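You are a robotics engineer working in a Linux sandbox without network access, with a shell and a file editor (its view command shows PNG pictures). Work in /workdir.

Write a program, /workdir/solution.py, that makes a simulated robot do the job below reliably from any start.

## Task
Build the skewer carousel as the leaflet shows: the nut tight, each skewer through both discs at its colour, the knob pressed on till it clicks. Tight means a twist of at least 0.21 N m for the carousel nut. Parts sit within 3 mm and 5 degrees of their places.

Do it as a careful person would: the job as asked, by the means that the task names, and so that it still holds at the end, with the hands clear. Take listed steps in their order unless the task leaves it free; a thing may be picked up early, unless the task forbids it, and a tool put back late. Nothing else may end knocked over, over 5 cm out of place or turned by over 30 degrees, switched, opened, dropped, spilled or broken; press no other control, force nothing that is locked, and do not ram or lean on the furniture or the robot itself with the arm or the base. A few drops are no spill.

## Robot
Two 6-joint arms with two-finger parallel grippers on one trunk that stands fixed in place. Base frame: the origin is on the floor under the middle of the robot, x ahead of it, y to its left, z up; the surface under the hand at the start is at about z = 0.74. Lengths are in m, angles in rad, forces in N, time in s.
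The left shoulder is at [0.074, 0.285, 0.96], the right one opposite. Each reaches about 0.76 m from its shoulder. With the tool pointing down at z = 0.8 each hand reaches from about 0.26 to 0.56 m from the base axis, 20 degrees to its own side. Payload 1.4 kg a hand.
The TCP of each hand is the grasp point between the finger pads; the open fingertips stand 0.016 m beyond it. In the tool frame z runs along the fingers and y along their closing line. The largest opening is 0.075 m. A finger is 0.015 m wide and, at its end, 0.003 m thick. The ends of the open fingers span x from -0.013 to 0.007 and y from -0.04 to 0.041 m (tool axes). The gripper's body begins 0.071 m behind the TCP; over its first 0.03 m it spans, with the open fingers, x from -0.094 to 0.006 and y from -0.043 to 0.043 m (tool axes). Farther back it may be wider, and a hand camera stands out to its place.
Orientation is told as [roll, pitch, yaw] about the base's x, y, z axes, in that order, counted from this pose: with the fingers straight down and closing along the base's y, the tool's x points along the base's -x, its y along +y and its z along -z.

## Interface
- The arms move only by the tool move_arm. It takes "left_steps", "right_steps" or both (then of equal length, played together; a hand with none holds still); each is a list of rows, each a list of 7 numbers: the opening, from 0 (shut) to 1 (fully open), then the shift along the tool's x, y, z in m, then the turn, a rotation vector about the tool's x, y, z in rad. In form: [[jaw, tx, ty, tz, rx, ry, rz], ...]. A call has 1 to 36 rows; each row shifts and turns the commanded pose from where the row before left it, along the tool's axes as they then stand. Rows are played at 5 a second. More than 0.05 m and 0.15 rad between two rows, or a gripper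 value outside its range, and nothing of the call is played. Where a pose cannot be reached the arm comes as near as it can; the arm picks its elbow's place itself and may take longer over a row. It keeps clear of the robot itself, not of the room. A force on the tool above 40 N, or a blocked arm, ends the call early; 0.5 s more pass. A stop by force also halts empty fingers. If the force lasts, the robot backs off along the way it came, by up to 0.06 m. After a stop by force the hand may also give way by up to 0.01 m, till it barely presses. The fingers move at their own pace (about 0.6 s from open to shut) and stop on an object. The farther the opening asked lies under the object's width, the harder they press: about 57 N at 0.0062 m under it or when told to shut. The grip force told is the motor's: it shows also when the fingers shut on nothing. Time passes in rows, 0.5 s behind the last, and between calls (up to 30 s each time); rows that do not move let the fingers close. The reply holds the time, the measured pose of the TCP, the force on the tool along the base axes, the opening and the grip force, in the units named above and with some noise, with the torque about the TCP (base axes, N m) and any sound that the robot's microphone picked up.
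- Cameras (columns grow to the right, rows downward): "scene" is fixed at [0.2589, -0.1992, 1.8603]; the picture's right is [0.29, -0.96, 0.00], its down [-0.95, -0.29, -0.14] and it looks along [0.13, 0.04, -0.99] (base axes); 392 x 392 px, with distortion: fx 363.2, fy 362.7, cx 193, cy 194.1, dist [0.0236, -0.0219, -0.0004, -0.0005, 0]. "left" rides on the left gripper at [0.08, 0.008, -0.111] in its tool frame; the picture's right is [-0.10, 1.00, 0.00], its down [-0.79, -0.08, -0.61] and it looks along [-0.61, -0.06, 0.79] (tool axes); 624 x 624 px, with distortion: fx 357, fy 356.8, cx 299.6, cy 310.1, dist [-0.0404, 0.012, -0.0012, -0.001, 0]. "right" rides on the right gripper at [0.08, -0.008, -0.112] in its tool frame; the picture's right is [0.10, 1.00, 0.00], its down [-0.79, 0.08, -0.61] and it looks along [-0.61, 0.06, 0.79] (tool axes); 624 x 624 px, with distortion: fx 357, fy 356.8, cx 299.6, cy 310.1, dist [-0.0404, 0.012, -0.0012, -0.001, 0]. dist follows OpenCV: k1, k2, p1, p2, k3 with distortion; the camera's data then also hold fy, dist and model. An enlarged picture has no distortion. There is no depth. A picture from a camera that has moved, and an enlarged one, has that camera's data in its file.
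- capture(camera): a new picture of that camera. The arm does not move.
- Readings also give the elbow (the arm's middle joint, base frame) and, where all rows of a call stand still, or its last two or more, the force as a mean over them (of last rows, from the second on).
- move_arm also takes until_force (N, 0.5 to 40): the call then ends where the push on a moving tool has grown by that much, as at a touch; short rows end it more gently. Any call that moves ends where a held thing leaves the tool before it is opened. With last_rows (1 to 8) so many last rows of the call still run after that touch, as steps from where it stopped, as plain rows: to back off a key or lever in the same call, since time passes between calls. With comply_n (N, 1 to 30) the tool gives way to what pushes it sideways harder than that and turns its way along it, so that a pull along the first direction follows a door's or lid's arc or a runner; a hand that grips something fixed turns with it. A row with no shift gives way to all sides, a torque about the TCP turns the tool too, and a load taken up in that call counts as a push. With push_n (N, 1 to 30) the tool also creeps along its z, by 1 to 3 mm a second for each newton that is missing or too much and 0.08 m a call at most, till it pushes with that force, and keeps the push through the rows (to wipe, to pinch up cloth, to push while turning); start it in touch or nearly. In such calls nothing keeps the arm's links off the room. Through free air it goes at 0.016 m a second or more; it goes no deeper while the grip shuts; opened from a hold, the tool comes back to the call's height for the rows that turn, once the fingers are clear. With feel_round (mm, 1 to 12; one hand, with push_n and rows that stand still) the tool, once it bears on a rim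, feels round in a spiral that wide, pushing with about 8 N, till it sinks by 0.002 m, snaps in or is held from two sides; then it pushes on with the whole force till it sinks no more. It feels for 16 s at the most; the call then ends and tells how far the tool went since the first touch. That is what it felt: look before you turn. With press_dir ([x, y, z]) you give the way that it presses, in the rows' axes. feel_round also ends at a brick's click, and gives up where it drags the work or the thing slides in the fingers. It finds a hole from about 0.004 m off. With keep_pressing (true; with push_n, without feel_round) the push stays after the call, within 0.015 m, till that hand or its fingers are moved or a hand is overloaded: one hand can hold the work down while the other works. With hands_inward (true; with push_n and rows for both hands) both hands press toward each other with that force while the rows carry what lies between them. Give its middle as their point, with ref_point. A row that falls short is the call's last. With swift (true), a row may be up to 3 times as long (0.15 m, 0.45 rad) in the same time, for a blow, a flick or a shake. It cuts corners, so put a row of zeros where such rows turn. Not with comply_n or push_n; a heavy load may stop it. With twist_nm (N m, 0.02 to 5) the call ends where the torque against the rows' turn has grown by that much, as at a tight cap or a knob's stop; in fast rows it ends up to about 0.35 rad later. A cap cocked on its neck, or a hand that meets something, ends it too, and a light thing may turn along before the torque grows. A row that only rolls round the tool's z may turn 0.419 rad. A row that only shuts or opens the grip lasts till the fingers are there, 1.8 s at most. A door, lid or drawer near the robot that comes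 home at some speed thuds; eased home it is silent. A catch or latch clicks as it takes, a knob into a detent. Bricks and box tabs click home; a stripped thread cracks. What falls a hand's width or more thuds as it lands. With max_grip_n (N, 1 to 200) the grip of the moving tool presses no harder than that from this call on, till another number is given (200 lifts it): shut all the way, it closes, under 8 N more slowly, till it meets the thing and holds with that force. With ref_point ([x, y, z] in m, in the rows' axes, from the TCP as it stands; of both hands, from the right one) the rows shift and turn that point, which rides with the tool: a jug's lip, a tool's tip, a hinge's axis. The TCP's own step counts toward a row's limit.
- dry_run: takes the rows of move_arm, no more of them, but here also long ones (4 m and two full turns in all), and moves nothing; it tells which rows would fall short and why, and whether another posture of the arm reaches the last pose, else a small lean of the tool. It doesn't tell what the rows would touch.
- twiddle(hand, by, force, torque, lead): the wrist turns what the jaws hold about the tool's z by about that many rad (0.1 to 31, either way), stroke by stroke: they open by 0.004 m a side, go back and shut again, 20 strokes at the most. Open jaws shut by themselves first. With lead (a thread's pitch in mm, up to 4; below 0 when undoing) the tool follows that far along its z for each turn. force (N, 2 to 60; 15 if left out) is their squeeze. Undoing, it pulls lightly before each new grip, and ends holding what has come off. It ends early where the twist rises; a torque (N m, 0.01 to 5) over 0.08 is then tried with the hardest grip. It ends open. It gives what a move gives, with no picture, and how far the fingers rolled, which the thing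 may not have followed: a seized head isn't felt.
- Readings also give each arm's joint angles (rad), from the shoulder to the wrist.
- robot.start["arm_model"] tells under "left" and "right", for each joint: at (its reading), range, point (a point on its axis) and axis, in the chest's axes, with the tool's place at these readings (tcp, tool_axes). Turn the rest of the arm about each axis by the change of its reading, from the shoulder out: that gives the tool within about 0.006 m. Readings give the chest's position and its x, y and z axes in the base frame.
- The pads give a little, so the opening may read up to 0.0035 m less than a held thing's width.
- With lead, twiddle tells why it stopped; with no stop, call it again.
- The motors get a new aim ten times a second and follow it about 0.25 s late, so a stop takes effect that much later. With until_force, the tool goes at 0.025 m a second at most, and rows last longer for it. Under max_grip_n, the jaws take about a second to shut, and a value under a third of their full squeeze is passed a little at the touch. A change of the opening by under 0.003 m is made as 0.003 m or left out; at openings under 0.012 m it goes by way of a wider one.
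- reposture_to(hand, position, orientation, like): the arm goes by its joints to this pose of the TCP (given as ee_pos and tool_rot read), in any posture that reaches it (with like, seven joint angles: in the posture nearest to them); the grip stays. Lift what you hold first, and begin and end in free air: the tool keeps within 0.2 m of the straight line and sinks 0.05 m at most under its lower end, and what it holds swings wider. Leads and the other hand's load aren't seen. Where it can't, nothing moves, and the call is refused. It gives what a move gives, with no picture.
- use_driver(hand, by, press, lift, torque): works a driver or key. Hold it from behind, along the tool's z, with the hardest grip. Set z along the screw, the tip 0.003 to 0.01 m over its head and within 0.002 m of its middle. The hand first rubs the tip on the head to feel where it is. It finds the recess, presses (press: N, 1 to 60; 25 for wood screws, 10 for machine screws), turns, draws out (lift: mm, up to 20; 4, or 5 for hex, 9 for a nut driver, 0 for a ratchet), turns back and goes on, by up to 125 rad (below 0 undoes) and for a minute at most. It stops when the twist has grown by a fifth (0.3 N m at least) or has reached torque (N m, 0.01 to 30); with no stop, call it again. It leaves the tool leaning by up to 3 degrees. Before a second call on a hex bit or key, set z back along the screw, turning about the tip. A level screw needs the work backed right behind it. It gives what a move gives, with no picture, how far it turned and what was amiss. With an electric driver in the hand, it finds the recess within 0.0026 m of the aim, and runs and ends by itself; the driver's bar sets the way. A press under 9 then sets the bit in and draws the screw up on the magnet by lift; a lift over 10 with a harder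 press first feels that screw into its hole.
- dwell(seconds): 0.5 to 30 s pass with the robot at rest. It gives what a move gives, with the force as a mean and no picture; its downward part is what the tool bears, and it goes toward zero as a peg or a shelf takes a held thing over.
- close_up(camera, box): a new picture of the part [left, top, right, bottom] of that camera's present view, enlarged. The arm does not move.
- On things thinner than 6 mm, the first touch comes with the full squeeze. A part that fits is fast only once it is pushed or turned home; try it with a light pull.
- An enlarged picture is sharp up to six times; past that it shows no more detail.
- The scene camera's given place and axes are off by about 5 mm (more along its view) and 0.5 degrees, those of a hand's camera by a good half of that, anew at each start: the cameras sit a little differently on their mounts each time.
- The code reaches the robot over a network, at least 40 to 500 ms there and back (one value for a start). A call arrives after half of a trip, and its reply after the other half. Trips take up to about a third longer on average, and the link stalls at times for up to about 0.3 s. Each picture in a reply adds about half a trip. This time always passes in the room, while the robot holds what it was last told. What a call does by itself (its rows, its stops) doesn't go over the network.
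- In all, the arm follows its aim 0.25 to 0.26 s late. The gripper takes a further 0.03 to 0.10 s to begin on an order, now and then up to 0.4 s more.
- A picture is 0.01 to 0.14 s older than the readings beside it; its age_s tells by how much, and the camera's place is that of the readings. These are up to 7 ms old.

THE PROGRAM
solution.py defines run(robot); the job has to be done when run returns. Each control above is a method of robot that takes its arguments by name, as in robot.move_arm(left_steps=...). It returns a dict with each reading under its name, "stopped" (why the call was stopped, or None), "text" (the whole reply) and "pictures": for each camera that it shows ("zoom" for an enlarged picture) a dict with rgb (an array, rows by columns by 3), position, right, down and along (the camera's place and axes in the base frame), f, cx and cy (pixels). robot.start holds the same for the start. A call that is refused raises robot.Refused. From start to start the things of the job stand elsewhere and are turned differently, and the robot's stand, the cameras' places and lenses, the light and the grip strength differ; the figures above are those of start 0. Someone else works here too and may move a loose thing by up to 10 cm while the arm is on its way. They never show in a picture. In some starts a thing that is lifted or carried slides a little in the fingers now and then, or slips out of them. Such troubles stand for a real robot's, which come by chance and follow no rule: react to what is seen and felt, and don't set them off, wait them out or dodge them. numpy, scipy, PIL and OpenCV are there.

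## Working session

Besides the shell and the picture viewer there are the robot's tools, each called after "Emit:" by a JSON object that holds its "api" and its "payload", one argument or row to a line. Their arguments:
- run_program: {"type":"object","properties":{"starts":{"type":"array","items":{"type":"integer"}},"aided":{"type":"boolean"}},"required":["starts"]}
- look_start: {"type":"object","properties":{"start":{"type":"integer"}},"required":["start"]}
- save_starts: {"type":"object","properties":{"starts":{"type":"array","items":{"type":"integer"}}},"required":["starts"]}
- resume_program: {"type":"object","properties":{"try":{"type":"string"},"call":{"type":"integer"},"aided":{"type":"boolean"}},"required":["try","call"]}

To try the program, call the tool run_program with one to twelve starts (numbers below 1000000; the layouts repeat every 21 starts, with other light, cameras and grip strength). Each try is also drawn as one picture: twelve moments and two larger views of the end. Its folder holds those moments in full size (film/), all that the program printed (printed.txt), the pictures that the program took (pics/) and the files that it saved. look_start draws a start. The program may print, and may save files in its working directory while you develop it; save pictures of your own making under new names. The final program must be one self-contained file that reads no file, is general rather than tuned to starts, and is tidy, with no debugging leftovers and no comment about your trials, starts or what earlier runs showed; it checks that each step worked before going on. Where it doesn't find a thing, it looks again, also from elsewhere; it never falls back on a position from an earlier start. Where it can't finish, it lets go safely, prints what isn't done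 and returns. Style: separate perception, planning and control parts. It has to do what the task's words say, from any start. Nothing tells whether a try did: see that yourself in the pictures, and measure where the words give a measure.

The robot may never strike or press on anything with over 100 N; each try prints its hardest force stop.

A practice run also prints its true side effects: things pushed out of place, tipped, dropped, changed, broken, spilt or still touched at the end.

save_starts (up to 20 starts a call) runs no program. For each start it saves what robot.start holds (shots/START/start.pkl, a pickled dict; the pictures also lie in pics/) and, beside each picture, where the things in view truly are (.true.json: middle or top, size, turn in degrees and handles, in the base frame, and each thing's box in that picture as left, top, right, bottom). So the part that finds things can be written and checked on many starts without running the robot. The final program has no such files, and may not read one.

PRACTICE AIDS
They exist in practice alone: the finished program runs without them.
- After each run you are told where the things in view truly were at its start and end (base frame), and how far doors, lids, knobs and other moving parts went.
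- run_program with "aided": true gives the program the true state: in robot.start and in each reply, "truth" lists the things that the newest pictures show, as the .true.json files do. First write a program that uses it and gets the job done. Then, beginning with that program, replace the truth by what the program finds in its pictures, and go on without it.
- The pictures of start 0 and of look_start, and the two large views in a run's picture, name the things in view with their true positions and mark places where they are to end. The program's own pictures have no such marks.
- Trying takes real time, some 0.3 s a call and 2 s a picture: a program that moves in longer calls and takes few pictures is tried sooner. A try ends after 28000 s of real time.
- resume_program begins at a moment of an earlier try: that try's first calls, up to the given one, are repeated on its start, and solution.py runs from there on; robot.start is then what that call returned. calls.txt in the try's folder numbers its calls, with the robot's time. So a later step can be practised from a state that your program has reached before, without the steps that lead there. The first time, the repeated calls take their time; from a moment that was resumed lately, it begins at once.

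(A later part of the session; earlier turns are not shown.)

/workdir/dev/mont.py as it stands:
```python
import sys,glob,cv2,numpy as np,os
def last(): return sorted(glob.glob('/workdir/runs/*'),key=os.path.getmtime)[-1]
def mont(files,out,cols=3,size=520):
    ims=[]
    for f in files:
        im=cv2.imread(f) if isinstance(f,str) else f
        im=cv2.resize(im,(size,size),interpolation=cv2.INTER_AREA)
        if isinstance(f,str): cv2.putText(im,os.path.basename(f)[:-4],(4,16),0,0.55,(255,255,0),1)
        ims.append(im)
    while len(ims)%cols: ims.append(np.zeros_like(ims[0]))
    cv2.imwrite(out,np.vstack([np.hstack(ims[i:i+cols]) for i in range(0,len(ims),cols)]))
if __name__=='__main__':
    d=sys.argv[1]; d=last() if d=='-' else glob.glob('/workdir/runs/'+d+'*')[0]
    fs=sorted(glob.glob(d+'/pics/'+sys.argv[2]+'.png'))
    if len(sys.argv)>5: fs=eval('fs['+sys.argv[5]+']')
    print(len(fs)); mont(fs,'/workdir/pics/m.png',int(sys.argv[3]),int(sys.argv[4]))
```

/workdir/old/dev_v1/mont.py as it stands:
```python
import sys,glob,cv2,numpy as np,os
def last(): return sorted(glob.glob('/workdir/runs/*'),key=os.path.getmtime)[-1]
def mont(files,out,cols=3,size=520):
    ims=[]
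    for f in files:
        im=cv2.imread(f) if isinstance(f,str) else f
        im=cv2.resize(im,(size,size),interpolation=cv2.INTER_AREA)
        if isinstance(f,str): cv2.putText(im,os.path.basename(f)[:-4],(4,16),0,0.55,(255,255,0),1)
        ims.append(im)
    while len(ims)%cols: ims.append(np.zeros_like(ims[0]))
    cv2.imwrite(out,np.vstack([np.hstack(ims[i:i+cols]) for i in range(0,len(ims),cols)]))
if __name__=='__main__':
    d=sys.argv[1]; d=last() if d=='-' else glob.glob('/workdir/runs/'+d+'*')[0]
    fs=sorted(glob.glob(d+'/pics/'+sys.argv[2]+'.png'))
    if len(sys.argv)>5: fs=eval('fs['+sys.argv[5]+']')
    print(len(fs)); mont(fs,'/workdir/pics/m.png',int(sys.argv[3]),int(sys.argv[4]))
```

```bash
cd /workdir; awk '/DONE 10 /{f=1} f' runs/033_start43/log.txt | cut -c1-190 | head -70
```

```text
DONE 10 find the holes call 579 t=1246 real 863
pick red skewer right direct cost 0.0 lean 30 at [ 385.9 -399.4  746.2] tilt 2
    c580 l travel off [ 1.8  0.6 -1. ] rot 0.7 F [0.3 2.  1.1] Mz 0.00 gap 44.1
    c581 r travel off [-1.8 -1.3  4.4] rot 1.0 F [0.3 0.3 0.7] Mz -0.02 gap 29.0
  [136 c582 r] look red skewer 0.60 tilt 2.2 err [ 2.8 -1.4 -1.3] yaw -1.8 true tilt 1
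  [137 c584 r] look red skewer 0.66 tilt 1.1 err [ 2.9 -0.  -1.1] yaw -1.6 true tilt 1
    c586 r sink off [-0.  -1.2  1.5] rot 0.3 F [0.4 0.5 1.1] Mz 0.00 gap 29.0
    c587 r sink off [-1.3  0.1 -1. ] rot 0.3 F [ 1.9 -0.5  1.4] Mz 0.02 gap 29.0
    c589 r shut off [ 0.3  0.3 -0.7] rot 0.1 F [-2.8  0.7 -0.2] Mz 0.03 gap 13.6
  [138 c592 r] load red skewer 0.73 tilt 2.5 err [ 3.8  0.1 -1.4] yaw -2.0 true tilt 1 change [ 2.3 -1.   0.7] [-0.8 -0.9  0. ]
    c593 r travel off [ 1.3 -1.3 -2.8] rot 1.0 F [-3.4 -3.4 -2.8] Mz 0.02 gap 13.6
  [139 c595 r] look foot 0.75 tilt 0.0 err [-1.2  0.2 -0.8] yaw 0.6 true tilt 0
  [140 c597 r] load red skewer 0.73 tilt 0.6 err [ 1.4  2.2 -0.8] yaw 43.1 true tilt 2 change [-0.1  0.5  0.1] [ 0.3  0.1 -0. ]
    c598 r sink off [-1.3 -1.5 -2.3] rot 0.6 F [5.  3.5 1.8] Mz 0.03 gap 13.6
    c599 r gate off [-0.   0.4  0.5] rot 0.1 F [-1.1 -2.4 -1.5] Mz 0.00 gap 13.6
    c600 r sink off [-0.3  0.1  9.8] rot 0.1 F [ 0.1 -1.7 -0.3] Mz 0.05 gap 13.6 STOP
    c601 r sink off [ 0.3 -0.   8.7] rot 0.3 F [1.  1.8 2.9] Mz -0.01 gap 13.6 STOP
    c602 r sink off [1.1 0.5 8.3] rot 0.6 F [-4.5 -2.5 -1.9] Mz 0.03 gap 13.6 STOP
BLOCKED at 130.7
  [141 c605 r] load red skewer 0.66 tilt 0.8 err [ 2.7  3.3 -0.2] yaw 43.4 true tilt 4 change [-1.4 -0.6  0.2] [-0.2  0.6  0. ]
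    c606 r sink off [-1.8 -0.7 -2.3] rot 0.9 F [4.8 3.3 1.9] Mz -0.01 gap 13.6
    c610 r gate off [ 0.6 -0.3  0.8] rot 0.2 F [3.2 3.6 1.6] Mz -0.03 gap 13.6
    c611 r sink off [ 0.1 -0.3  8.9] rot 0.6 F [-3.2 -3.9 -2.4] Mz 0.01 gap 13.6 STOP
    c612 r sink off [0.2 0.1 8.7] rot 0.6 F [-2.4 -3.1 -1.5] Mz 0.00 gap 13.6 STOP
BLOCKED at 131.1
  [142 c615 r] load red skewer 0.67 tilt 0.1 err [2.1 3.7 0.1] yaw 43.4 true tilt 3 change [0.1 0.2 0.1] [ 0.1 -0.1  0. ]
    c616 r sink off [-0.4  1.1  0.9] rot 0.3 F [ 1.3 -0.7  1.1] Mz 0.03 gap 13.6
    c619 r gate off [ 0.1 -0.1  0. ] rot 0.1 F [-1.9 -2.2 -1.7] Mz 0.00 gap 13.6
    c620 r sink off [-0.9 -0.9  9.4] rot 0.4 F [-2.8 -3.  -2.1] Mz 0.02 gap 13.6 STOP
    c621 r sink off [-0.5 -1.1  8.7] rot 0.3 F [-3.8 -2.9 -2.9] Mz 0.02 gap 13.6 STOP
BLOCKED at 131.1
  [143 c624 r] load red skewer 0.67 tilt 1.8 err [ 1.7  3.1 -0.4] yaw 43.6 true tilt 5 change [-1.3 -1.   0.1] [-0.6  0.7  0. ]
    c625 r sink off [-1.4 -1.6 -2.1] rot 0.7 F [5.4 4.  1.7] Mz 0.04 gap 13.6
    c629 r gate off [0.2 0.2 0.4] rot 0.1 F [2.1 1.6 0.7] Mz -0.01 gap 13.6
    c630 r sink off [-0.3 -0.5  9.2] rot 0.1 F [-1.9 -1.3 -1.1] Mz 0.00 gap 13.6 STOP
    c631 r sink off [-0.7 -0.1  9. ] rot 0.2 F [0.6 0.2 0.2] Mz 0.01 gap 13.6 STOP
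BLOCKED at 131.4
  [144 c634 r] load red skewer 0.70 tilt 1.5 err [ 1.8  3.  -1.1] yaw 43.5 true tilt 1 change [-0.1 -0.  -0. ] [ 0.  0. -0.]
    c635 r sink off [-0.1  0.6  0.5] rot 0.1 F [-0.4 -2.  -1.9] Mz 0.00 gap 13.6
    c639 r gate off [-0.  -0.1 -1.1] rot 0.1 F [5.2 3.5 2. ] Mz 0.02 gap 13.6
    c640 r sink off [-0.2 -0.8  8.5] rot 0.2 F [-2.9 -2.5 -1.8] Mz -0.03 gap 13.6 STOP
    c641 r sink off [ 0.7 -0.1  9.2] rot 0.5 F [-2.1 -2.4 -1.7] Mz -0.04 gap 13.6 STOP
BLOCKED at 131.6
  [145 c644 r] load red skewer 0.68 tilt 0.9 err [ 2.3  2.1 -0.1] yaw 43.6 true tilt 3 change [-0.5 -0.4 -0. ] [-0.3  0.3  0. ]
    c645 r sink off [-0.6 -0.4 -1.4] rot 0.8 F [2.4 3.1 1.3] Mz -0.03 gap 13.6
    c646 r gate off [-0.4 -0.6 -0. ] rot 0.3 F [3.4 4.1 1.3] Mz -0.03 gap 13.6
    c647 r sink off [-0.4 -1.3  8.8] rot 0.4 F [-3.4 -2.7 -1.1] Mz -0.01 gap 13.6 STOP
    c648 r sink off [-0.9 -0.3  8.8] rot 0.3 F [-3.7 -2.  -0.7] Mz 0.01 gap 13.6 STOP
BLOCKED at 131.2
  [146 c651 r] load red skewer 0.69 tilt 1.4 err [ 1.1  2.9 -0.5] yaw 43.4 true tilt 3 change [-1.2 -1.  -0.1] [-0.6  0.7  0. ]
    c652 r sink off [-0.3 -0.4 -1.5] rot 0.6 F [2.8 2.6 1.5] Mz -0.01 gap 13.6
    c654 r gate off [-0.2  0.3  0.2] rot 0.4 F [-0.4 -0.7 -1.3] Mz 0.02 gap 13.6
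    c655 r sink off [ 0.2 -0.  13. ] rot 0.0 F [-2.3 -2.3 -1.7] Mz -0.03 gap 13.6 STOP
    c656 r sink off [-0.9 -0.8  9.3] rot 0.4 F [-3.  -3.7 -1.5] Mz 0.02 gap 13.6 STOP
    c657 r sink off [2.5 1.1 8.3] rot 1.2 F [-2.8 -2.2 -2. ] Mz 0.00 gap 13.6 STOP
    c658 r sink off [2.9 0.7 7.3] rot 0.9 F [-3.1 -1.9  8.7] Mz -0.01 gap 13.6
    c659 r sink off [5.7 4.3 4.7] rot 2.2 F [-0.8 -1.1 14.2] Mz 0.02 gap 13.6
    c660 r sink off [8.3 6.  4.6] rot 2.5 F [-0.8 -0.9 13.8] Mz -0.03 gap 13.6
    c661 r sink off [42.1 28.1 59.9] rot 13.4 F [ 1.1 -0.2  2.4] Mz 0.00 gap 13.6 STOP
    c662 r sink off [1.9 0.8 0.6] rot 2.2 F [-0.7 -0.1  2. ] Mz 0.02 gap 13.6
    c666 r gate off [-1.1 -0.8 -1.3] rot 0.2 F [-0.4 -0.1 -1.8] Mz 0.01 gap 13.6
    c667 r sink off [2.2 2.  4.3] rot 0.1 F [ 0.1 -1.   2. ] Mz 0.02 gap 13.6
    c668 r sink off [ 3.4  2.9 -1.3] rot 0.7 F [2.8 1.7 1.7] Mz 0.03 gap 13.6
    c669 r sink off [0.9 0.2 1.8] rot 0.1 F [-1.  -1.3 -0.4] Mz 0.06 gap 13.6
    c670 r sink off [ 0.7  0.4 -0.1] rot 0.1 F [-3.4 -3.6  1.3] Mz 0.01 gap 13.6
release at 34.3 planned 34.4 seat 32.4
   HEARD thud, thud at call 672 t=1373
  [147 c674 r] look foot 0.55 tilt 0.4 err [-2.   2.3 -0.6] yaw 0.4 true tilt 0
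  [148 c675 r] rider red skewer 0.09 tilt 0.8 err [-211.4  -63.3   91.8] yaw 38.4 true tilt 87 change [ 0.1 -0.1  3.9] [0.7 0.3 0. ]
    c677 r travel off [  42.2   27.6 -121.4] rot 13.3 F [ 0.3 -1.4  0.3] Mz -0.02 gap 28.7
```

```bash
cd /workdir; awk '/DONE 1 /{f=1} f' runs/033_start32/log.txt | cut -c1-150 | head -36; awk '/DONE 2 /{f=1} /DONE 3/{exit} f' runs/033_start67/log.txt | cut -c1-150 | tail -22; python3 - <<'E'
import sys; sys.path.insert(0,'dev')
from mont import mont; import cv2
mont([cv2.imread('runs/033_start43/dbg/%03d.jpg'%i) for i in (138,140,143)],'pics/m.png',3,624)
E
```

```text
DONE 1 find the parts call 122 t=342 real 242
haul right [422.4 -23.4] [392.4  -3.4]
    c123 r travel off [-2.3 -0.8  0.9] rot 0.5 F [-1.3 -1.4  0.7] Mz 0.08 gap 40.1
  [61 c124 r] look foot 0.81 tilt 0.9 err [-8.5 -1.8  1.3] yaw 0.2 true tilt 0
    c131 r haul off [ 4.8 -4.5  0.4] rot 1.1 F [ 7.8 -4.4 -0.2] Mz 0.26 gap 13.9
    c132 r haul off [ 5.9 -9.9  1.8] rot 3.6 F [10.3 -8.1  0. ] Mz -0.12 gap 13.9
    c133 r haul off [ 0.2 -1.1  0.3] rot 1.5 F [ 6.1 -9.3  1. ] Mz -0.38 gap 13.9
  [62 c138 r] look foot 0.74 tilt 0.0 err [-9.5 -3.4  0.3] yaw -0.2 true tilt 0
pick drip pan left direct cost 0.4 lean 50 at [ 288.3 -250.8  748. ] tilt 1
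    c140 r travel off [-0.6 -0.6  0.5] rot 0.4 F [ 0.2  0.2 -2. ] Mz -0.02 gap 39.8
    c142 l travel off [-0.2  1.5  2.9] rot 0.4 F [ 1.3 -0.7  0.7] Mz 0.02 gap 45.9
  [63 c143 l] look drip pan 0.78 tilt 0.5 err [-9.2 -2.6  4.3] yaw 0.9 true tilt 0
  [64 c145 l] look drip pan 0.63 tilt 0.5 err [-10.1  -3.5   1.8] yaw -1.4 true tilt 0
    c150 l sink off [0.1 1.3 1.7] rot 0.2 F [-0.8  2.5  1.1] Mz -0.02 gap 45.9
    c151 l sink off [ 0.  -0.8  1. ] rot 0.3 F [0.1 0.5 0.6] Mz -0.03 gap 45.9
    c154 l shut off [-0.  -0.6  0.2] rot 0.2 F [0.  2.4 1.7] Mz -0.03 gap 30.9
  [65 c156 l] load drip pan 0.73 tilt 1.8 err [-10.7  -5.3   1. ] yaw 0.4 true tilt 2 change [ 0.7 -1.1  0.7] [-0.1 -0.2 -0. ]
    c158 l travel off [-3.3  5.7 -4.7] rot 2.0 F [-2.5  2.2 -3. ] Mz 0.04 gap 30.6
  [66 c160 l] look foot 0.71 tilt 0.4 err [-8.  -4.6  2. ] yaw 0.2 true tilt 0
  [67 c161 l] load drip pan 0.69 tilt 2.0 err [-8.1 -4.5  0.5] yaw 2.2 true tilt 2 change [ 0.  -0.3 -4.1] [-0.3  0.  -0. ]
    c162 l sink off [ 0.9 -0.2  1.3] rot 0.3 F [ 1.8 -1.3 -1.2] Mz 0.01 gap 30.6
    c164 l gate off [-0.1 -0.  -0.6] rot 0.2 F [-1.   0.7 -2.9] Mz -0.01 gap 30.6
    c165 l sink off [-1.1 -0.4  1.6] rot 0.1 F [ 0.7  0.1 -0.6] Mz -0.05 gap 30.6
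    c166 l sink off [-0.4 -0.7 -0.5] rot 0.3 F [ 0.1  0.6 -1. ] Mz 0.02 gap 30.6
    c167 l sink off [-0.2  0.2  0.6] rot 0.1 F [ 0.8 -0.5 -1.4] Mz -0.02 gap 30.6
    c167 l gate off [-0.2  0.2  0.6] rot 0.1 F [ 0.8 -0.5 -1.4] Mz -0.02 gap 30.6
    c168 l sink off [ 0.2 -2.2 10.1] rot 1.0 F [-1.1  1.6  0.9] Mz 0.04 gap 30.6 STOP
    c169 l sink off [-0.5 -2.8  9.4] rot 0.9 F [-2.5  2.  -0.9] Mz -0.02 gap 30.6 STOP
    c170 l sink off [ 0.2 -2.1  6.2] rot 0.7 F [-4.6  4.9 12.4] Mz 0.13 gap 30.9
    c171 l sink off [ 1.9 -4.   5.3] rot 1.4 F [-7.5  7.1 14.6] Mz 0.18 gap 30.9
    c172 l sink off [ 2.5 -4.1  4.2] rot 1.6 F [-7.8  7.  16.6] Mz 0.10 gap 30.6
    c173 l sink off [ 2.1 -3.5  3.4] rot 1.1 F [-10.1   6.5  17.2] Mz 0.29 gap 30.6
    c174 l sink off [ 2.1 -3.3  3.3] rot 1.1 F [-4.3  3.5 18.2] Mz 0.21 gap 30.6
    c175 l sink off [ 1.8 -6.5 89.9] rot 2.4 F [-7.   7.7  7.4] Mz 0.10 gap 30.6 STOP
    c176 l sink off [ 1.5 -6.8 90.6] rot 2.6 F [-2.5  4.   1.5] Mz 0.03 gap 30.6 STOP
release at 149.7 planned 59.0 seat 12.0
    c183 l travel off [ 3.7 -7.2 -7.3] rot 1.5 F [-4.1 -1.   2.1] Mz 0.05 gap 43.2
  [71 c184 l] look short spacer 0.85 tilt 0.5 err [-6.8  4.  -0.4] yaw 1.4 true tilt 0
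  [72 c186 l] look short spacer 0.84 tilt 0.6 err [-8.5  2.4 -2.1] yaw 1.3 true tilt 0
    c188 l sink off [ 0.5 -0.1  0.3] rot 0.1 F [-3.5 -0.1  3.9] Mz -0.07 gap 43.2
    c189 l shut off [2.3 1.  0.9] rot 0.3 F [-2.   0.5  1.5] Mz 0.00 gap 28.4
  [73 c191 l] load short spacer 0.89 tilt 1.0 err [-8.6  2.2 -0.3] yaw 1.0 true tilt 1 change [0.4 0.2 1.3] [ 0.2  0.3 -0.1]
    c192 l travel off [ 0.3 -4.2  2.1] rot 1.6 F [-3.1  1.5 -1.7] Mz 0.03 gap 28.4
  [74 c194 l] look foot 0.59 tilt 0.4 err [-5.8  3.3  0.7] yaw 3.6 true tilt 0
  [75 c195 l] load short spacer 0.89 tilt 2.4 err [-5.8 -0.1 -0.3] yaw 2.1 true tilt 3 change [ 0.1 -0.3  0. ] [-0.7  0.1 -0.4]
    c196 l sink off [-1.5 -0.5  1. ] rot 1.2 F [ 0.8 -0.6  1.3] Mz -0.06 gap 28.4
    c200 l gate off [ 0.  -0.4  0.2] rot 0.3 F [ 1.1 -0.6  0. ] Mz -0.01 gap 28.4
    c201 l sink off [-1.1 -0.3  2.5] rot 0.2 F [0.  0.8 1. ] Mz 0.01 gap 28.4
    c202 l sink off [-0.1 -0.4 -0.3] rot 0.2 F [-0.6 -0.3  1.2] Mz -0.01 gap 28.4
    c203 l sink off [ 0.9 -0.7 -0.9] rot 0.2 F [ 1.5 -0.8  1.2] Mz 0.04 gap 28.4
    c207 l gate off [ 0.5 -0.4  0.5] rot 0.1 F [ 2.6 -2.9 -0.9] Mz 0.01 gap 28.4
    c208 l sink off [ 0.3 -2.   4. ] rot 0.8 F [ 0.3 -1.9  2.2] Mz 0.00 gap 28.4
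    c209 l sink off [ 0.9 -2.   1.4] rot 0.4 F [-2.5  0.4  0.6] Mz -0.05 gap 28.4
    c210 l sink off [ 0.2 -2.9  2.2] rot 0.9 F [-1.6  0.9  1.7] Mz -0.01 gap 28.4 STOP
    c211 l sink off [ 0.4 -2.8  1. ] rot 0.7 F [ 3.7 -3.1 -0.3] Mz -0.01 gap 28.4
release at 70.0 planned 69.0 seat 32.0
  [76 c215 l] look foot 0.74 tilt 0.2 err [-6.3  0.1 -0.2] yaw 0.2 true tilt 0
  [77 c216 l] rider short spacer 0.66 tilt 0.1 err [-6.1 -0.  -0.1] yaw 1.3 true tilt 0 change [ 0.3 -0.6 -0.1] [-0.1 -0.   0.2]
```

View /workdir/pics/m.png

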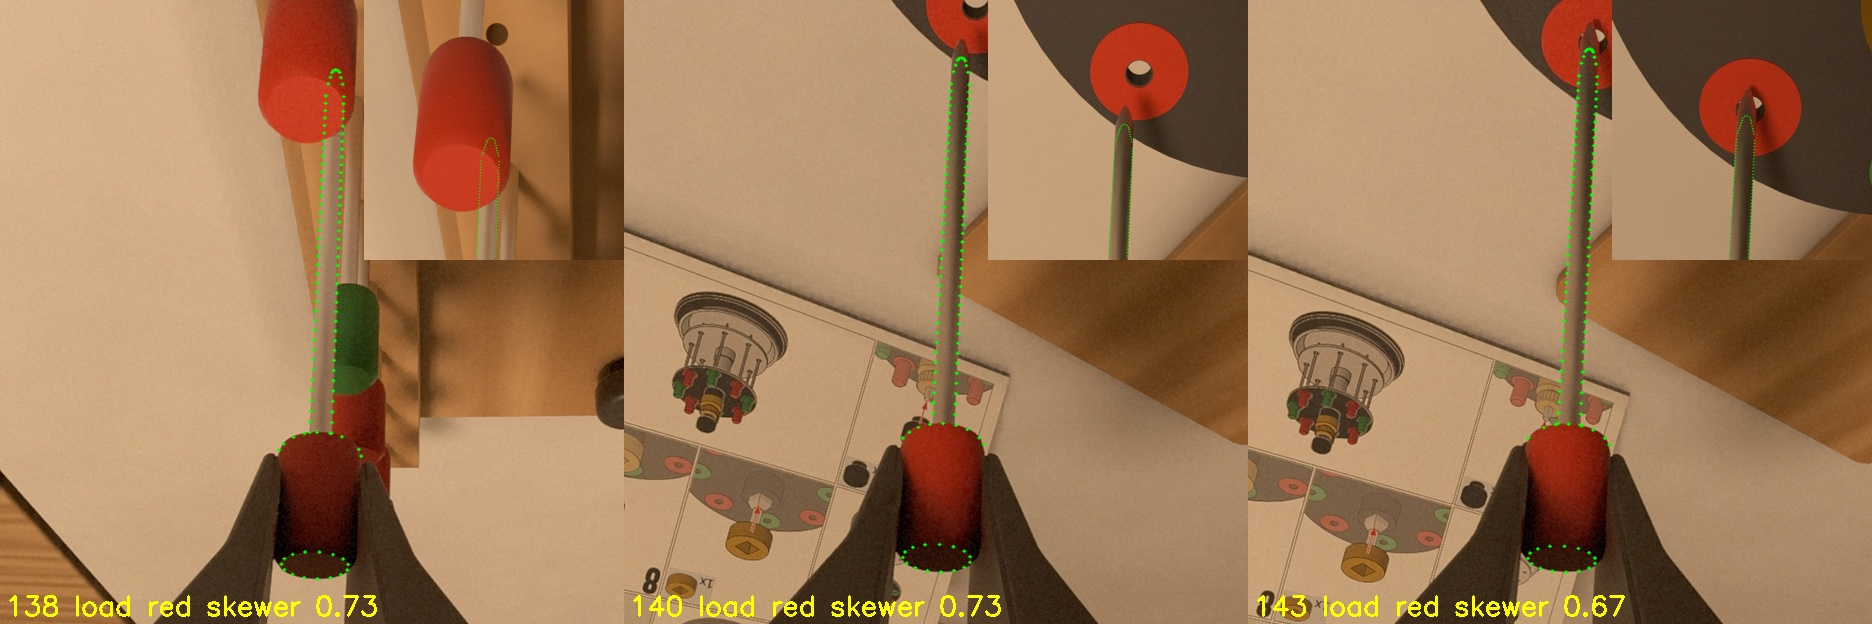

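```bash
cd /workdir; wc -l src/*; cat src/i_hand.py
```

```text
   127 src/a_geometry.py
    74 src/b_arm.py
   335 src/c_fit.py
   169 src/d_parts.py
   174 src/e_map.py
   151 src/f_search.py
   169 src/g_eyes.py
   392 src/h_plan.py
   166 src/i_hand.py
   159 src/j_scout.py
   297 src/k_handling.py
   175 src/l_job.py
  2388 total


# ======================================================================================
# Control: one hand
# ======================================================================================

class Trouble(Exception):
    """A step did not go as planned."""


class Hand:
    """Moves one arm to true poses, allowing for what its readings miss."""

    PLAY = 0.0025

    def __init__(self, robot, side, world):
        self.robot, self.side = robot, side
        self.calibration, self.planner = world.calibrations[side], Planner(world, side)
        self.linkage = self.calibration.linkage
        self.reply, self.sense = robot.start, np.zeros(6)
        self.command = self.read_joints
        self.opening = min(self.reading('finger_gap'), FULL_OPENING)
        self.load = self.hold = self.partner = None
        self.heard = ''

    def reading(self, name):
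        return self.reply[self.side + '_' + name]

    @property
    def read_joints(self):
        return self.linkage.joints(read_pose(self.reply, self.side))

    @property
    def joints(self):
        q = self.read_joints
        return q + self.calibration.correction(q, self.sense)

    @property
    def pose(self):
        return self.linkage.tool(self.joints)

    @property
    def camera(self):
        return self.pose @ self.calibration.lens

    def solids(self):
        load = [] if self.load is None else [(self.load, self.pose @ self.hold)]
        return arm_solids(self.linkage, self.joints, self.reading('finger_gap')) + load

    def grips(self, part):
        return -3.5 * MM < self.reading('finger_gap') - 2 * part.band[0] < 1.5 * MM

    def send(self, commands, **options):
        """Plays commanded joint angles as rows; tells why the robot stopped, if it did."""
        jaw = float(np.clip(self.opening / FULL_OPENING, 0, 1))
        dense, last = [], self.command
        for q in commands:
            d = difference(*self.linkage.tool(np.array([last, q])))
            dense += list(np.linspace(last, q, 2 + int(max(norm(d[:3]) / 0.045, norm(d[3:]) / 0.14)))[1:])
            last = q
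        for first in range(0, len(dense), 36):
            path = np.array([self.command] + dense[first:first + 36])
            poses, before = self.linkage.tool(path), self.read_joints
            rows = [[jaw, *difference(a, b).tolist()] for a, b in zip(poses, poses[1:])]
            self.reply = self.robot.move_arm(**{self.side + '_steps': rows}, **options)
            self.heard += str(self.reply.get('heard') or '')
            stopped = self.reply['stopped'] or ('out of reach' if 'hand out of reach' in self.reply['text'] else None)
            passed = [] if stopped else list(path[1:-1] + before - path[0])
            for step in np.diff([before] + passed + [self.read_joints], axis=0):
                self.sense = np.clip(self.sense + step / self.PLAY, -1, 1)
            self.command = self.nearest(path) if stopped else path[-1]
            if stopped:
                return stopped
        return None

    def nearest(self, path):
        """Where the command lies after a stop: as far along its path as the arm got, or at the arm itself."""
        if 'now the measured one' in self.reply['text']:
            return self.read_joints
        q = np.concatenate([np.linspace(a, b, 20) for a, b in zip(path, path[1:])])
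        poses, now = self.linkage.tool(q), read_pose(self.reply, self.side)
        return q[np.argmin(np.hypot(gap(poses, now), 0.05 * norm(poses[:, :3, :3] - now[:3, :3], axis=(1, 2))))]

    def follow(self, path, keep=True, **options):
        """Moves along true joint angles. With keep, the present lead of the command over the arm stays."""
        lead, sense, last, commands = self.command - self.read_joints, self.sense, self.joints, []
        for k, q in enumerate(path):
            sense, last = np.clip(sense + (q - last) / self.PLAY, -1, 1), q
            share = 1 if keep else 1 - (k + 1) / len(path)
            commands.append(q - self.calibration.correction(q, sense) + share * lead)
        return self.send(commands, **options)

    def slide(self, goal, step=0.012, **options):
        """Moves the tool along a straight line; tells why the robot stopped, if it did."""
        start = self.pose
        d = difference(start, goal)
        count = 1 + int(max(norm(d[:3]) / step, norm(d[3:]) / 0.08))
        path = self.linkage.joints(np.array([blend(start, goal, (k + 1) / count) for k in range(count)]))
        if self.linkage.margin(path).min() < -0.03:
            raise Trouble('out of reach')
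        return self.follow(path, **options)

    def glide(self, goal, **options):
        """A slide through free air."""
        stopped = self.slide(goal, **options)
        if stopped:
            raise Trouble(stopped)

    def sink(self, goal, force, step=4 * MM):
        """Slides to the goal or until something holds out against that force; tells how far it stays short.
        The joints' own friction can stop it too, so it goes on with more force as long as that gets it on."""
        way, short = unit(apply(goal, PAD) - apply(self.pose, PAD)), np.inf
        for k in range(7):
            stopped = self.slide(goal, step, until_force=force + 3 * min(k, 3))
            trace(self, 'sink', goal)  # DEBUG
            if stopped and 'as was asked' not in stopped:
                raise Trouble(stopped)
            before, short = short, (apply(goal, PAD) - apply(self.pose, PAD)) @ way
            if short < 1.5 * MM or before - short < 0.7 * MM:
                break
        return short

    def rest(self):
        if gap(self.pose, self.planner.rest()) > 0.03:
            self.travel(self.planner.rest(), alone=False)

    def travel(self, goal, alone=True):
        """Goes to a pose by a free route; with alone, the other hand first gets out of the way."""
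        if alone:
            self.partner.rest()
        q = self.linkage.joints(goal)
        load = None if self.load is None else apply(self.hold, self.load.points)
        opening = max(self.opening, self.reading('finger_gap'))
        planner = self.planner.beside(self.partner.solids())
        way = planner.route(self.joints, q, opening, load) if self.linkage.margin(q) > 0 else None
        if way is None:
            raise Trouble('no free route')
        path = []
        for a, b in zip(way, way[1:]):
            share = np.linspace(0, 1, 1 + len(self.planner.leg(a, b, 0.035 if load is None else 0.025)))[1:, None]
            path += list(a + (b - a) * (share + share ** 2 * (3 - 2 * share)) / 2)
        stopped = self.follow(path, keep=False)
        trace(self, 'travel', goal)  # DEBUG
        if stopped or gap(self.pose, goal) > 0.02:
            raise Trouble(stopped or 'the arm fell short')

    def settle(self, goal, point=PAD, within=0.8 * MM, tries=4):
        """Corrects the pose until a point of the tool frame is where the goal has it."""
        for k in range(tries):
            now = self.pose
            if norm(apply(now, point) - apply(goal, point)) < within and norm(difference(now, goal)[3:]) < 0.01:
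                return
            self.glide(blend(now, goal, 0.7 if k else 1.0))

    def set_jaws(self, opening, **options):
        self.opening = opening
        self.send([self.command] * 2, **options)

    def relax(self):
        """Lets the command go to where the arm is, so that nothing is pushed."""
        self.send([self.read_joints])

    def let_go(self, opening):
        self.relax()
        self.set_jaws(opening)
        self.load = None
```

```bash
cd /workdir; cat src/k_handling.py
```

```text
# ======================================================================================
# Control: taking parts, passing them on and putting them in
# ======================================================================================

class Handling:
    """Moves parts with both hands, looking and feeling at each step."""

    def __init__(self, world, eyes, hands):
        self.world, self.eyes, self.hands = world, eyes, hands
        self.origin = None

    @property
    def holder(self):
        return next((hand for hand in self.hands if hand.load is not None), None)

    def sight(self, hand, thing, slack=6 * MM, detail=()):
        """The thing's pose as this hand sees it now. One that is not there leaves the map."""
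        if not self.eyes.look(hand, thing, slack, detail):
            self.world.remove(thing)
            raise Trouble(f'the {thing.part.name} is not where it was')
        return self.world.as_seen(thing)

    def grip(self, hand, thing, grasp, in_air=False):
        """Closes a hand on a thing, and returns how the thing then sits in it."""
        def short_of(T, distance):
            return T @ grasp @ shift(z=-distance) if in_air else backed(T @ grasp, [distance])[0]

        hand.opening = jaw_room(thing.part)
        hand.travel(short_of(thing.T, HOVER), alone=not in_air)
        hand.glide(short_of(self.sight(hand, thing, 15 * MM), 25 * MM))
        seen = self.sight(hand, thing)
        hand.settle(short_of(seen, 20 * MM), within=MM)
        blocked = hand.sink(seen @ grasp, 11) > 3 * MM
        if not blocked:
            hand.settle(seen @ grasp, within=MM, tries=2)
            hold = inverse(hand.pose) @ seen
            hand.set_jaws(0)
            trace(hand, 'shut', seen @ grasp)  # DEBUG
        self.world.remove(thing)
        if blocked or not hand.grips(thing.part):
            raise Trouble(f'the fingers missed the {thing.part.name}')
        middle = apply(hold, apply(grasp, PAD)[2] * UP)
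        return pose(turn_onto(hold[:3, 2], hold[:3, 2] * [1, 0, 1]), middle * [1, 0, 1]) @ pose(p=-middle) @ hold

    def lift(self, hand, least=0.0):
        """Raises the held part straight up until it is clear of what it stands in or on."""
        heights = np.arange(0, 0.21, 0.005)
        near = self.world.distance((hand.pose @ hand.hold)[:3, 3] + heights[:, None] * UP) < 12 * MM
        hand.glide(shift(z=max(least, heights[near].max(initial=0) + 5 * MM)) @ hand.pose, step=0.008)

    def pick_up(self, things, destination):
        """Takes one of the things, if possible with a hand and grasp that can also put it in."""
        for goal in (destination, None):
            options = []
            for thing, hand in itertools.product(things, self.hands):
                if not options or min(option[1] for option in options) > 1.5:
                    options.append((*hand.planner.pick(thing, goal), hand, thing))
            grasp, cost, hand, thing = min(options, key=lambda option: option[1])
            if grasp is not None:
                break
        else:
            self.world.remove(things[0])
            raise Trouble(f'no hand can take the {destination.part.name}')
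        print('pick', thing.part.name, hand.side, 'direct' if goal else 'HANDOVER', 'cost %.1f lean %.0f' % (cost, math.atan2(-grasp[2, 0], -grasp[2, 2]) / DEG), 'at', thing.T[:3, 3] / MM, 'tilt %.0f' % (tilt_of(thing.T) / DEG))  # DEBUG
        hand.hold = self.grip(hand, thing, grasp)
        hand.load, self.origin = thing.part, hand.pose @ hand.hold
        self.lift(hand, 0.03)
        self.eyes.look_at_load(hand)
        return hand

    def aim(self, hand, destination):
        """Chooses how to turn the held part for its place; tells whether the hand can put it there."""
        for planner in (hand.planner, hand.planner.lenient()):
            costs = planner.placings(destination, inverse(hand.hold)[None])[0]
            if np.isfinite(costs.min()):
                hand.hold = hand.hold @ inverse(hand.load.turns[costs.argmin()])
                return True
        return False

    def hand_over(self, giver, destination):
        """Passes the held part to the other hand, in a grasp that suits its place."""
        taker, part = giver.partner, giver.load
        offer, grasp = taker.planner.meeting(giver.planner, part, giver.hold, destination)
        if offer is None:
            self.put_down(giver)
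            raise Trouble(f'the {part.name} needs another grasp')
        giver.travel(offer)
        self.eyes.look_at_load(giver)
        thing = Thing(part, giver.pose @ giver.hold)
        self.world.things.append(thing)
        giver.load = None
        try:
            hold = self.grip(taker, thing, grasp, in_air=True)
        finally:
            giver.load = part
            if thing in self.world.things:
                self.world.remove(thing)
        giver.let_go(jaw_room(part))
        taker.load, taker.hold = part, hold
        giver.glide(giver.pose @ shift(z=-HOVER))
        giver.rest()
        self.eyes.look_at_load(taker)
        return taker

    def put_down(self, hand):
        """Sets the held part back where it came from, or on a free spot."""
        part = hand.load
        tool = hand.planner.lenient().setting_down(part, hand.hold, self.origin)
        if tool is None:
            raise Trouble(f'there is no place for the {part.name}')
        hand.travel(shift(z=HOVER) @ tool)
        hand.settle(shift(z=HOVER - 10 * MM) @ tool, hand.hold[:3, 3])
        hand.sink(tool, 6)
        self.world.things.append(Thing(part, hand.pose @ hand.hold))
        hand.let_go(jaw_room(part))
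        hand.glide(backed(hand.pose, [HOVER])[0])

    def pass_gate(self, hand, place, gate, floor, look):
        """Lowers the held part through a narrow point; where it is stopped, tries beside or turned."""
        def tool(height):
            return place @ shift(z=height) @ inverse(hand.hold)

        hold = hand.hold
        for correction in gate.corrections(hold):
            hand.hold = hold @ correction
            above = tool(gate.height + 5 * MM)
            hand.sink(above, 10, 5 * MM)
            hand.settle(above, hand.hold[:3, 3])
            trace(hand, 'gate', above)  # DEBUG
            hand.sink(tool(max(gate.height - 10 * MM, floor)), gate.force, 2 * MM)
            if difference(place, hand.pose @ hand.hold)[2] < gate.height - 3 * MM:
                return
            print('BLOCKED at %.1f' % (difference(place, hand.pose @ hand.hold)[2] / MM))  # DEBUG
            hand.glide(above)
            hand.hold = hold
            if look and self.eyes.look_at_load(hand):
                hold = hand.hold
        raise Trouble(f'the {hand.load.name} does not go in')

    def put_in(self, hand, destination):
        """Brings the held part over its place and down as far as the hand can; it is still held then."""
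        part, foot = destination.part, destination.foot
        hand.travel(foot.T @ destination.place @ shift(z=destination.hover) @ inverse(hand.hold))
        place = self.sight(hand, foot, 12 * MM, destination.detail) @ destination.place
        destination.approached, hand.heard = True, ''
        if not self.eyes.look_at_load(hand):
            raise Trouble(f'the {part.name} is not seen in the fingers')
        if np.isinf(hand.planner.lenient().placings(destination, inverse(hand.hold)[None])[0, 0]):
            raise Trouble(f'the {part.name} has slid in the fingers')
        try:
            for gate in destination.gates:
                self.pass_gate(hand, place, gate, part.seat, look=gate is destination.gates[0])
            height = hand.planner.release_height(destination, place @ inverse(hand.hold))
            hand.sink(place @ shift(z=height) @ inverse(hand.hold), 8, 5 * MM if part.square else 3 * MM)
            print('release at %.1f planned %.1f seat %.1f' % (difference(place, hand.pose @ hand.hold)[2] / MM, height / MM, part.seat / MM))  # DEBUG
        finally:
            self.world.loosen(foot, None, 2 * MM, DEG)

    def press(self, hand):
        """Pushes the held part straight down, harder and harder, until it clicks."""
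        aim, before = hand.pose, hand.reading('ft_force')[2]
        for _ in range(20):
            if 'snap' in hand.heard or 'click' in hand.heard:
                return
            if hand.reply['stopped'] and 'as was asked' not in hand.reply['stopped']:
                break
            if hand.reading('ft_force')[2] - before > 32:
                break
            hand.slide(shift(z=hand.pose[2, 3] - aim[2, 3] - 2.5 * MM) @ aim, step=1.3 * MM)
            trace(hand, 'press', aim)  # DEBUG
        raise Trouble(f'the {hand.load.name} does not click')

    def leave(self, hand, opening):
        """Opens the fingers and draws them back."""
        hand.let_go(opening)
        hand.glide(hand.pose @ RETREAT)

    def haul(self, foot, goal):
        """Slides the foot over the table by its shaft."""
        opening = 0.05 if foot.riders else 0.04
        grasp, _, hand = min(((*hand.planner.hauling(foot, goal, opening), hand) for hand in self.hands),
                             key=lambda option: option[1])
        if grasp is None:
            return
        print('haul', hand.side, foot.T[:2, 3] / MM, goal[:2, 3] / MM)  # DEBUG
        hand.opening = opening
        hand.travel(foot.T @ grasp @ RETREAT)
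        seen = self.sight(hand, foot, 12 * MM)
        hand.settle(seen @ grasp @ shift(z=-0.035), within=2 * MM)
        hand.glide(seen @ grasp)
        hand.settle(seen @ grasp, within=1.5 * MM, tries=2)
        hand.set_jaws(0)
        hold = inverse(hand.pose) @ seen
        try:
            if hand.reading('finger_gap') < 6 * MM:
                raise Trouble('the fingers missed the shaft')
            for share in (0.3, 0.6, 1.0):
                hand.glide(shift(*share * (goal - seen)[:2, 3]) @ seen @ inverse(hold), step=0.006)
                trace(hand, 'haul', shift(*share * (goal - seen)[:2, 3]) @ seen @ inverse(hold))  # DEBUG
        finally:
            T = hand.pose @ hold
            self.world.loosen(foot, upright([*T[:2, 3], TABLE], yaw_of(T)), 5 * MM, 3 * DEG)
        self.leave(hand, opening)
        self.sight(hand, foot, 12 * MM, FOOT.detail)

    def come_free(self):
        """Takes both hands off whatever they touch; a part that is still held stays in the fingers."""
        for hand in sorted(self.hands, key=lambda hand: hand.load is not None):
            hand.relax()
            if hand.load is not None and hand.grips(hand.load):
                self.lift(hand)
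                continue
            if hand.load is not None:
                self.world.traces[hand.load] = hand.pose[:3, 3]
            if hand.load is not None or hand.opening == 0:
                hand.let_go(min(hand.reading('finger_gap') + 14 * MM, FULL_OPENING))
            if gap(hand.pose, hand.planner.rest()) > 0.03:
                ways = np.array([hand.pose @ RETREAT, backed(hand.pose, [0.04])[0], hand.pose])
                q = hand.linkage.joints(ways)
                ways, q = ways[hand.linkage.margin(q) > -0.02], q[hand.linkage.margin(q) > -0.02]
                room = hand.planner.beside(hand.partner.solids()).room(q, hand.opening)
                hand.slide(ways[np.minimum(room, 0.01).argmax()])


class Screwing:
    """Runs the nut down its thread, stroke by stroke, and tightens it."""

    SEATED, TIGHT = 0.15, 0.3
    MOST_TURNS = 9

    def __init__(self, hand, axis, grasp, span, height):
        self.hand, self.axis, self.grasp, self.span, self.height = hand, axis, grasp, span, height
        self.idle = []

    def tool(self, angle, drop=0.0):
        return self.axis @ upright((self.height - drop) * UP, -angle) @ self.grasp

    def angle(self):
        """How far the hand has turned from the beginning of its stroke."""
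        return self.span / 2 + wrap(yaw_of(self.tool(0) @ inverse(self.hand.pose)) - self.span / 2)

    def twist(self):
        """The torque about the shaft, less what the readings show while the nut runs free."""
        hand = self.hand
        lever = hand.pose[:3, 3] - self.axis[:3, 3]
        torque = hand.reading('ft_torque')[2] + np.cross(lever, hand.reading('ft_force'))[2]
        return torque - (np.median(self.idle) if self.idle else 0.0)

    def turn(self, by, pace, **options):
        """Turns the held nut on; tells whether the twist ended that."""
        start = self.angle()
        angles = np.linspace(start, min(start + by, self.span), 2 + int(by / pace))[1:]
        poses = np.array([self.tool(a, (a - start) * PITCH / math.tau) for a in angles])
        stopped = self.hand.follow(self.hand.linkage.joints(poses), **options)
        if stopped and 'torque' not in stopped:
            raise Trouble(stopped)
        self.height = max(NUT.seat, self.height - (self.angle() - start) * PITCH / math.tau)
        trace(self.hand, 'turn %.0f h %.1f twist %.2f' % (self.angle() / DEG, self.height / MM, self.twist()), self.tool(self.angle()))  # DEBUG
        return bool(stopped)

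    def take_hold(self):
        hand = self.hand
        hand.settle(self.tool(0, 0.5 * MM), within=1.2 * MM, tries=2)
        hand.set_jaws(0)
        if not hand.grips(NUT):
            raise Trouble('the fingers missed the nut')

    def swing_back(self):
        hand = self.hand
        hand.let_go(jaw_room(NUT))
        angles = np.linspace(self.angle(), 0, 2 + int(abs(self.angle()) / 0.13))[1:]
        stopped = hand.follow(hand.linkage.joints(np.array([self.tool(a) for a in angles])))
        if stopped:
            raise Trouble(stopped)

    def run(self):
        """Returns the twist that the nut got; the hand still holds it then."""
        seated = False
        for _ in range(int(self.MOST_TURNS * math.tau / self.span)):
            self.take_hold()
            if not seated:
                pace = 0.13 if self.height > NUT.seat + 1.5 * MM else 0.07
                seated = self.turn(self.span, pace, twist_nm=self.SEATED)
                if not seated:
                    self.idle.append(self.twist() + (np.median(self.idle) if self.idle else 0.0))
            elif self.turn(min(self.span, 45 * DEG), 0.02, twist_nm=self.TIGHT):
                for _ in range(4):
                    if self.twist() < self.TIGHT:
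                        self.turn(3 * DEG, 0.03)
                if self.twist() > self.TIGHT - 0.04:
                    return self.twist()
            else:
                seated = self.twist() > self.SEATED
            self.swing_back()
        raise Trouble('the nut does not get tight')
```

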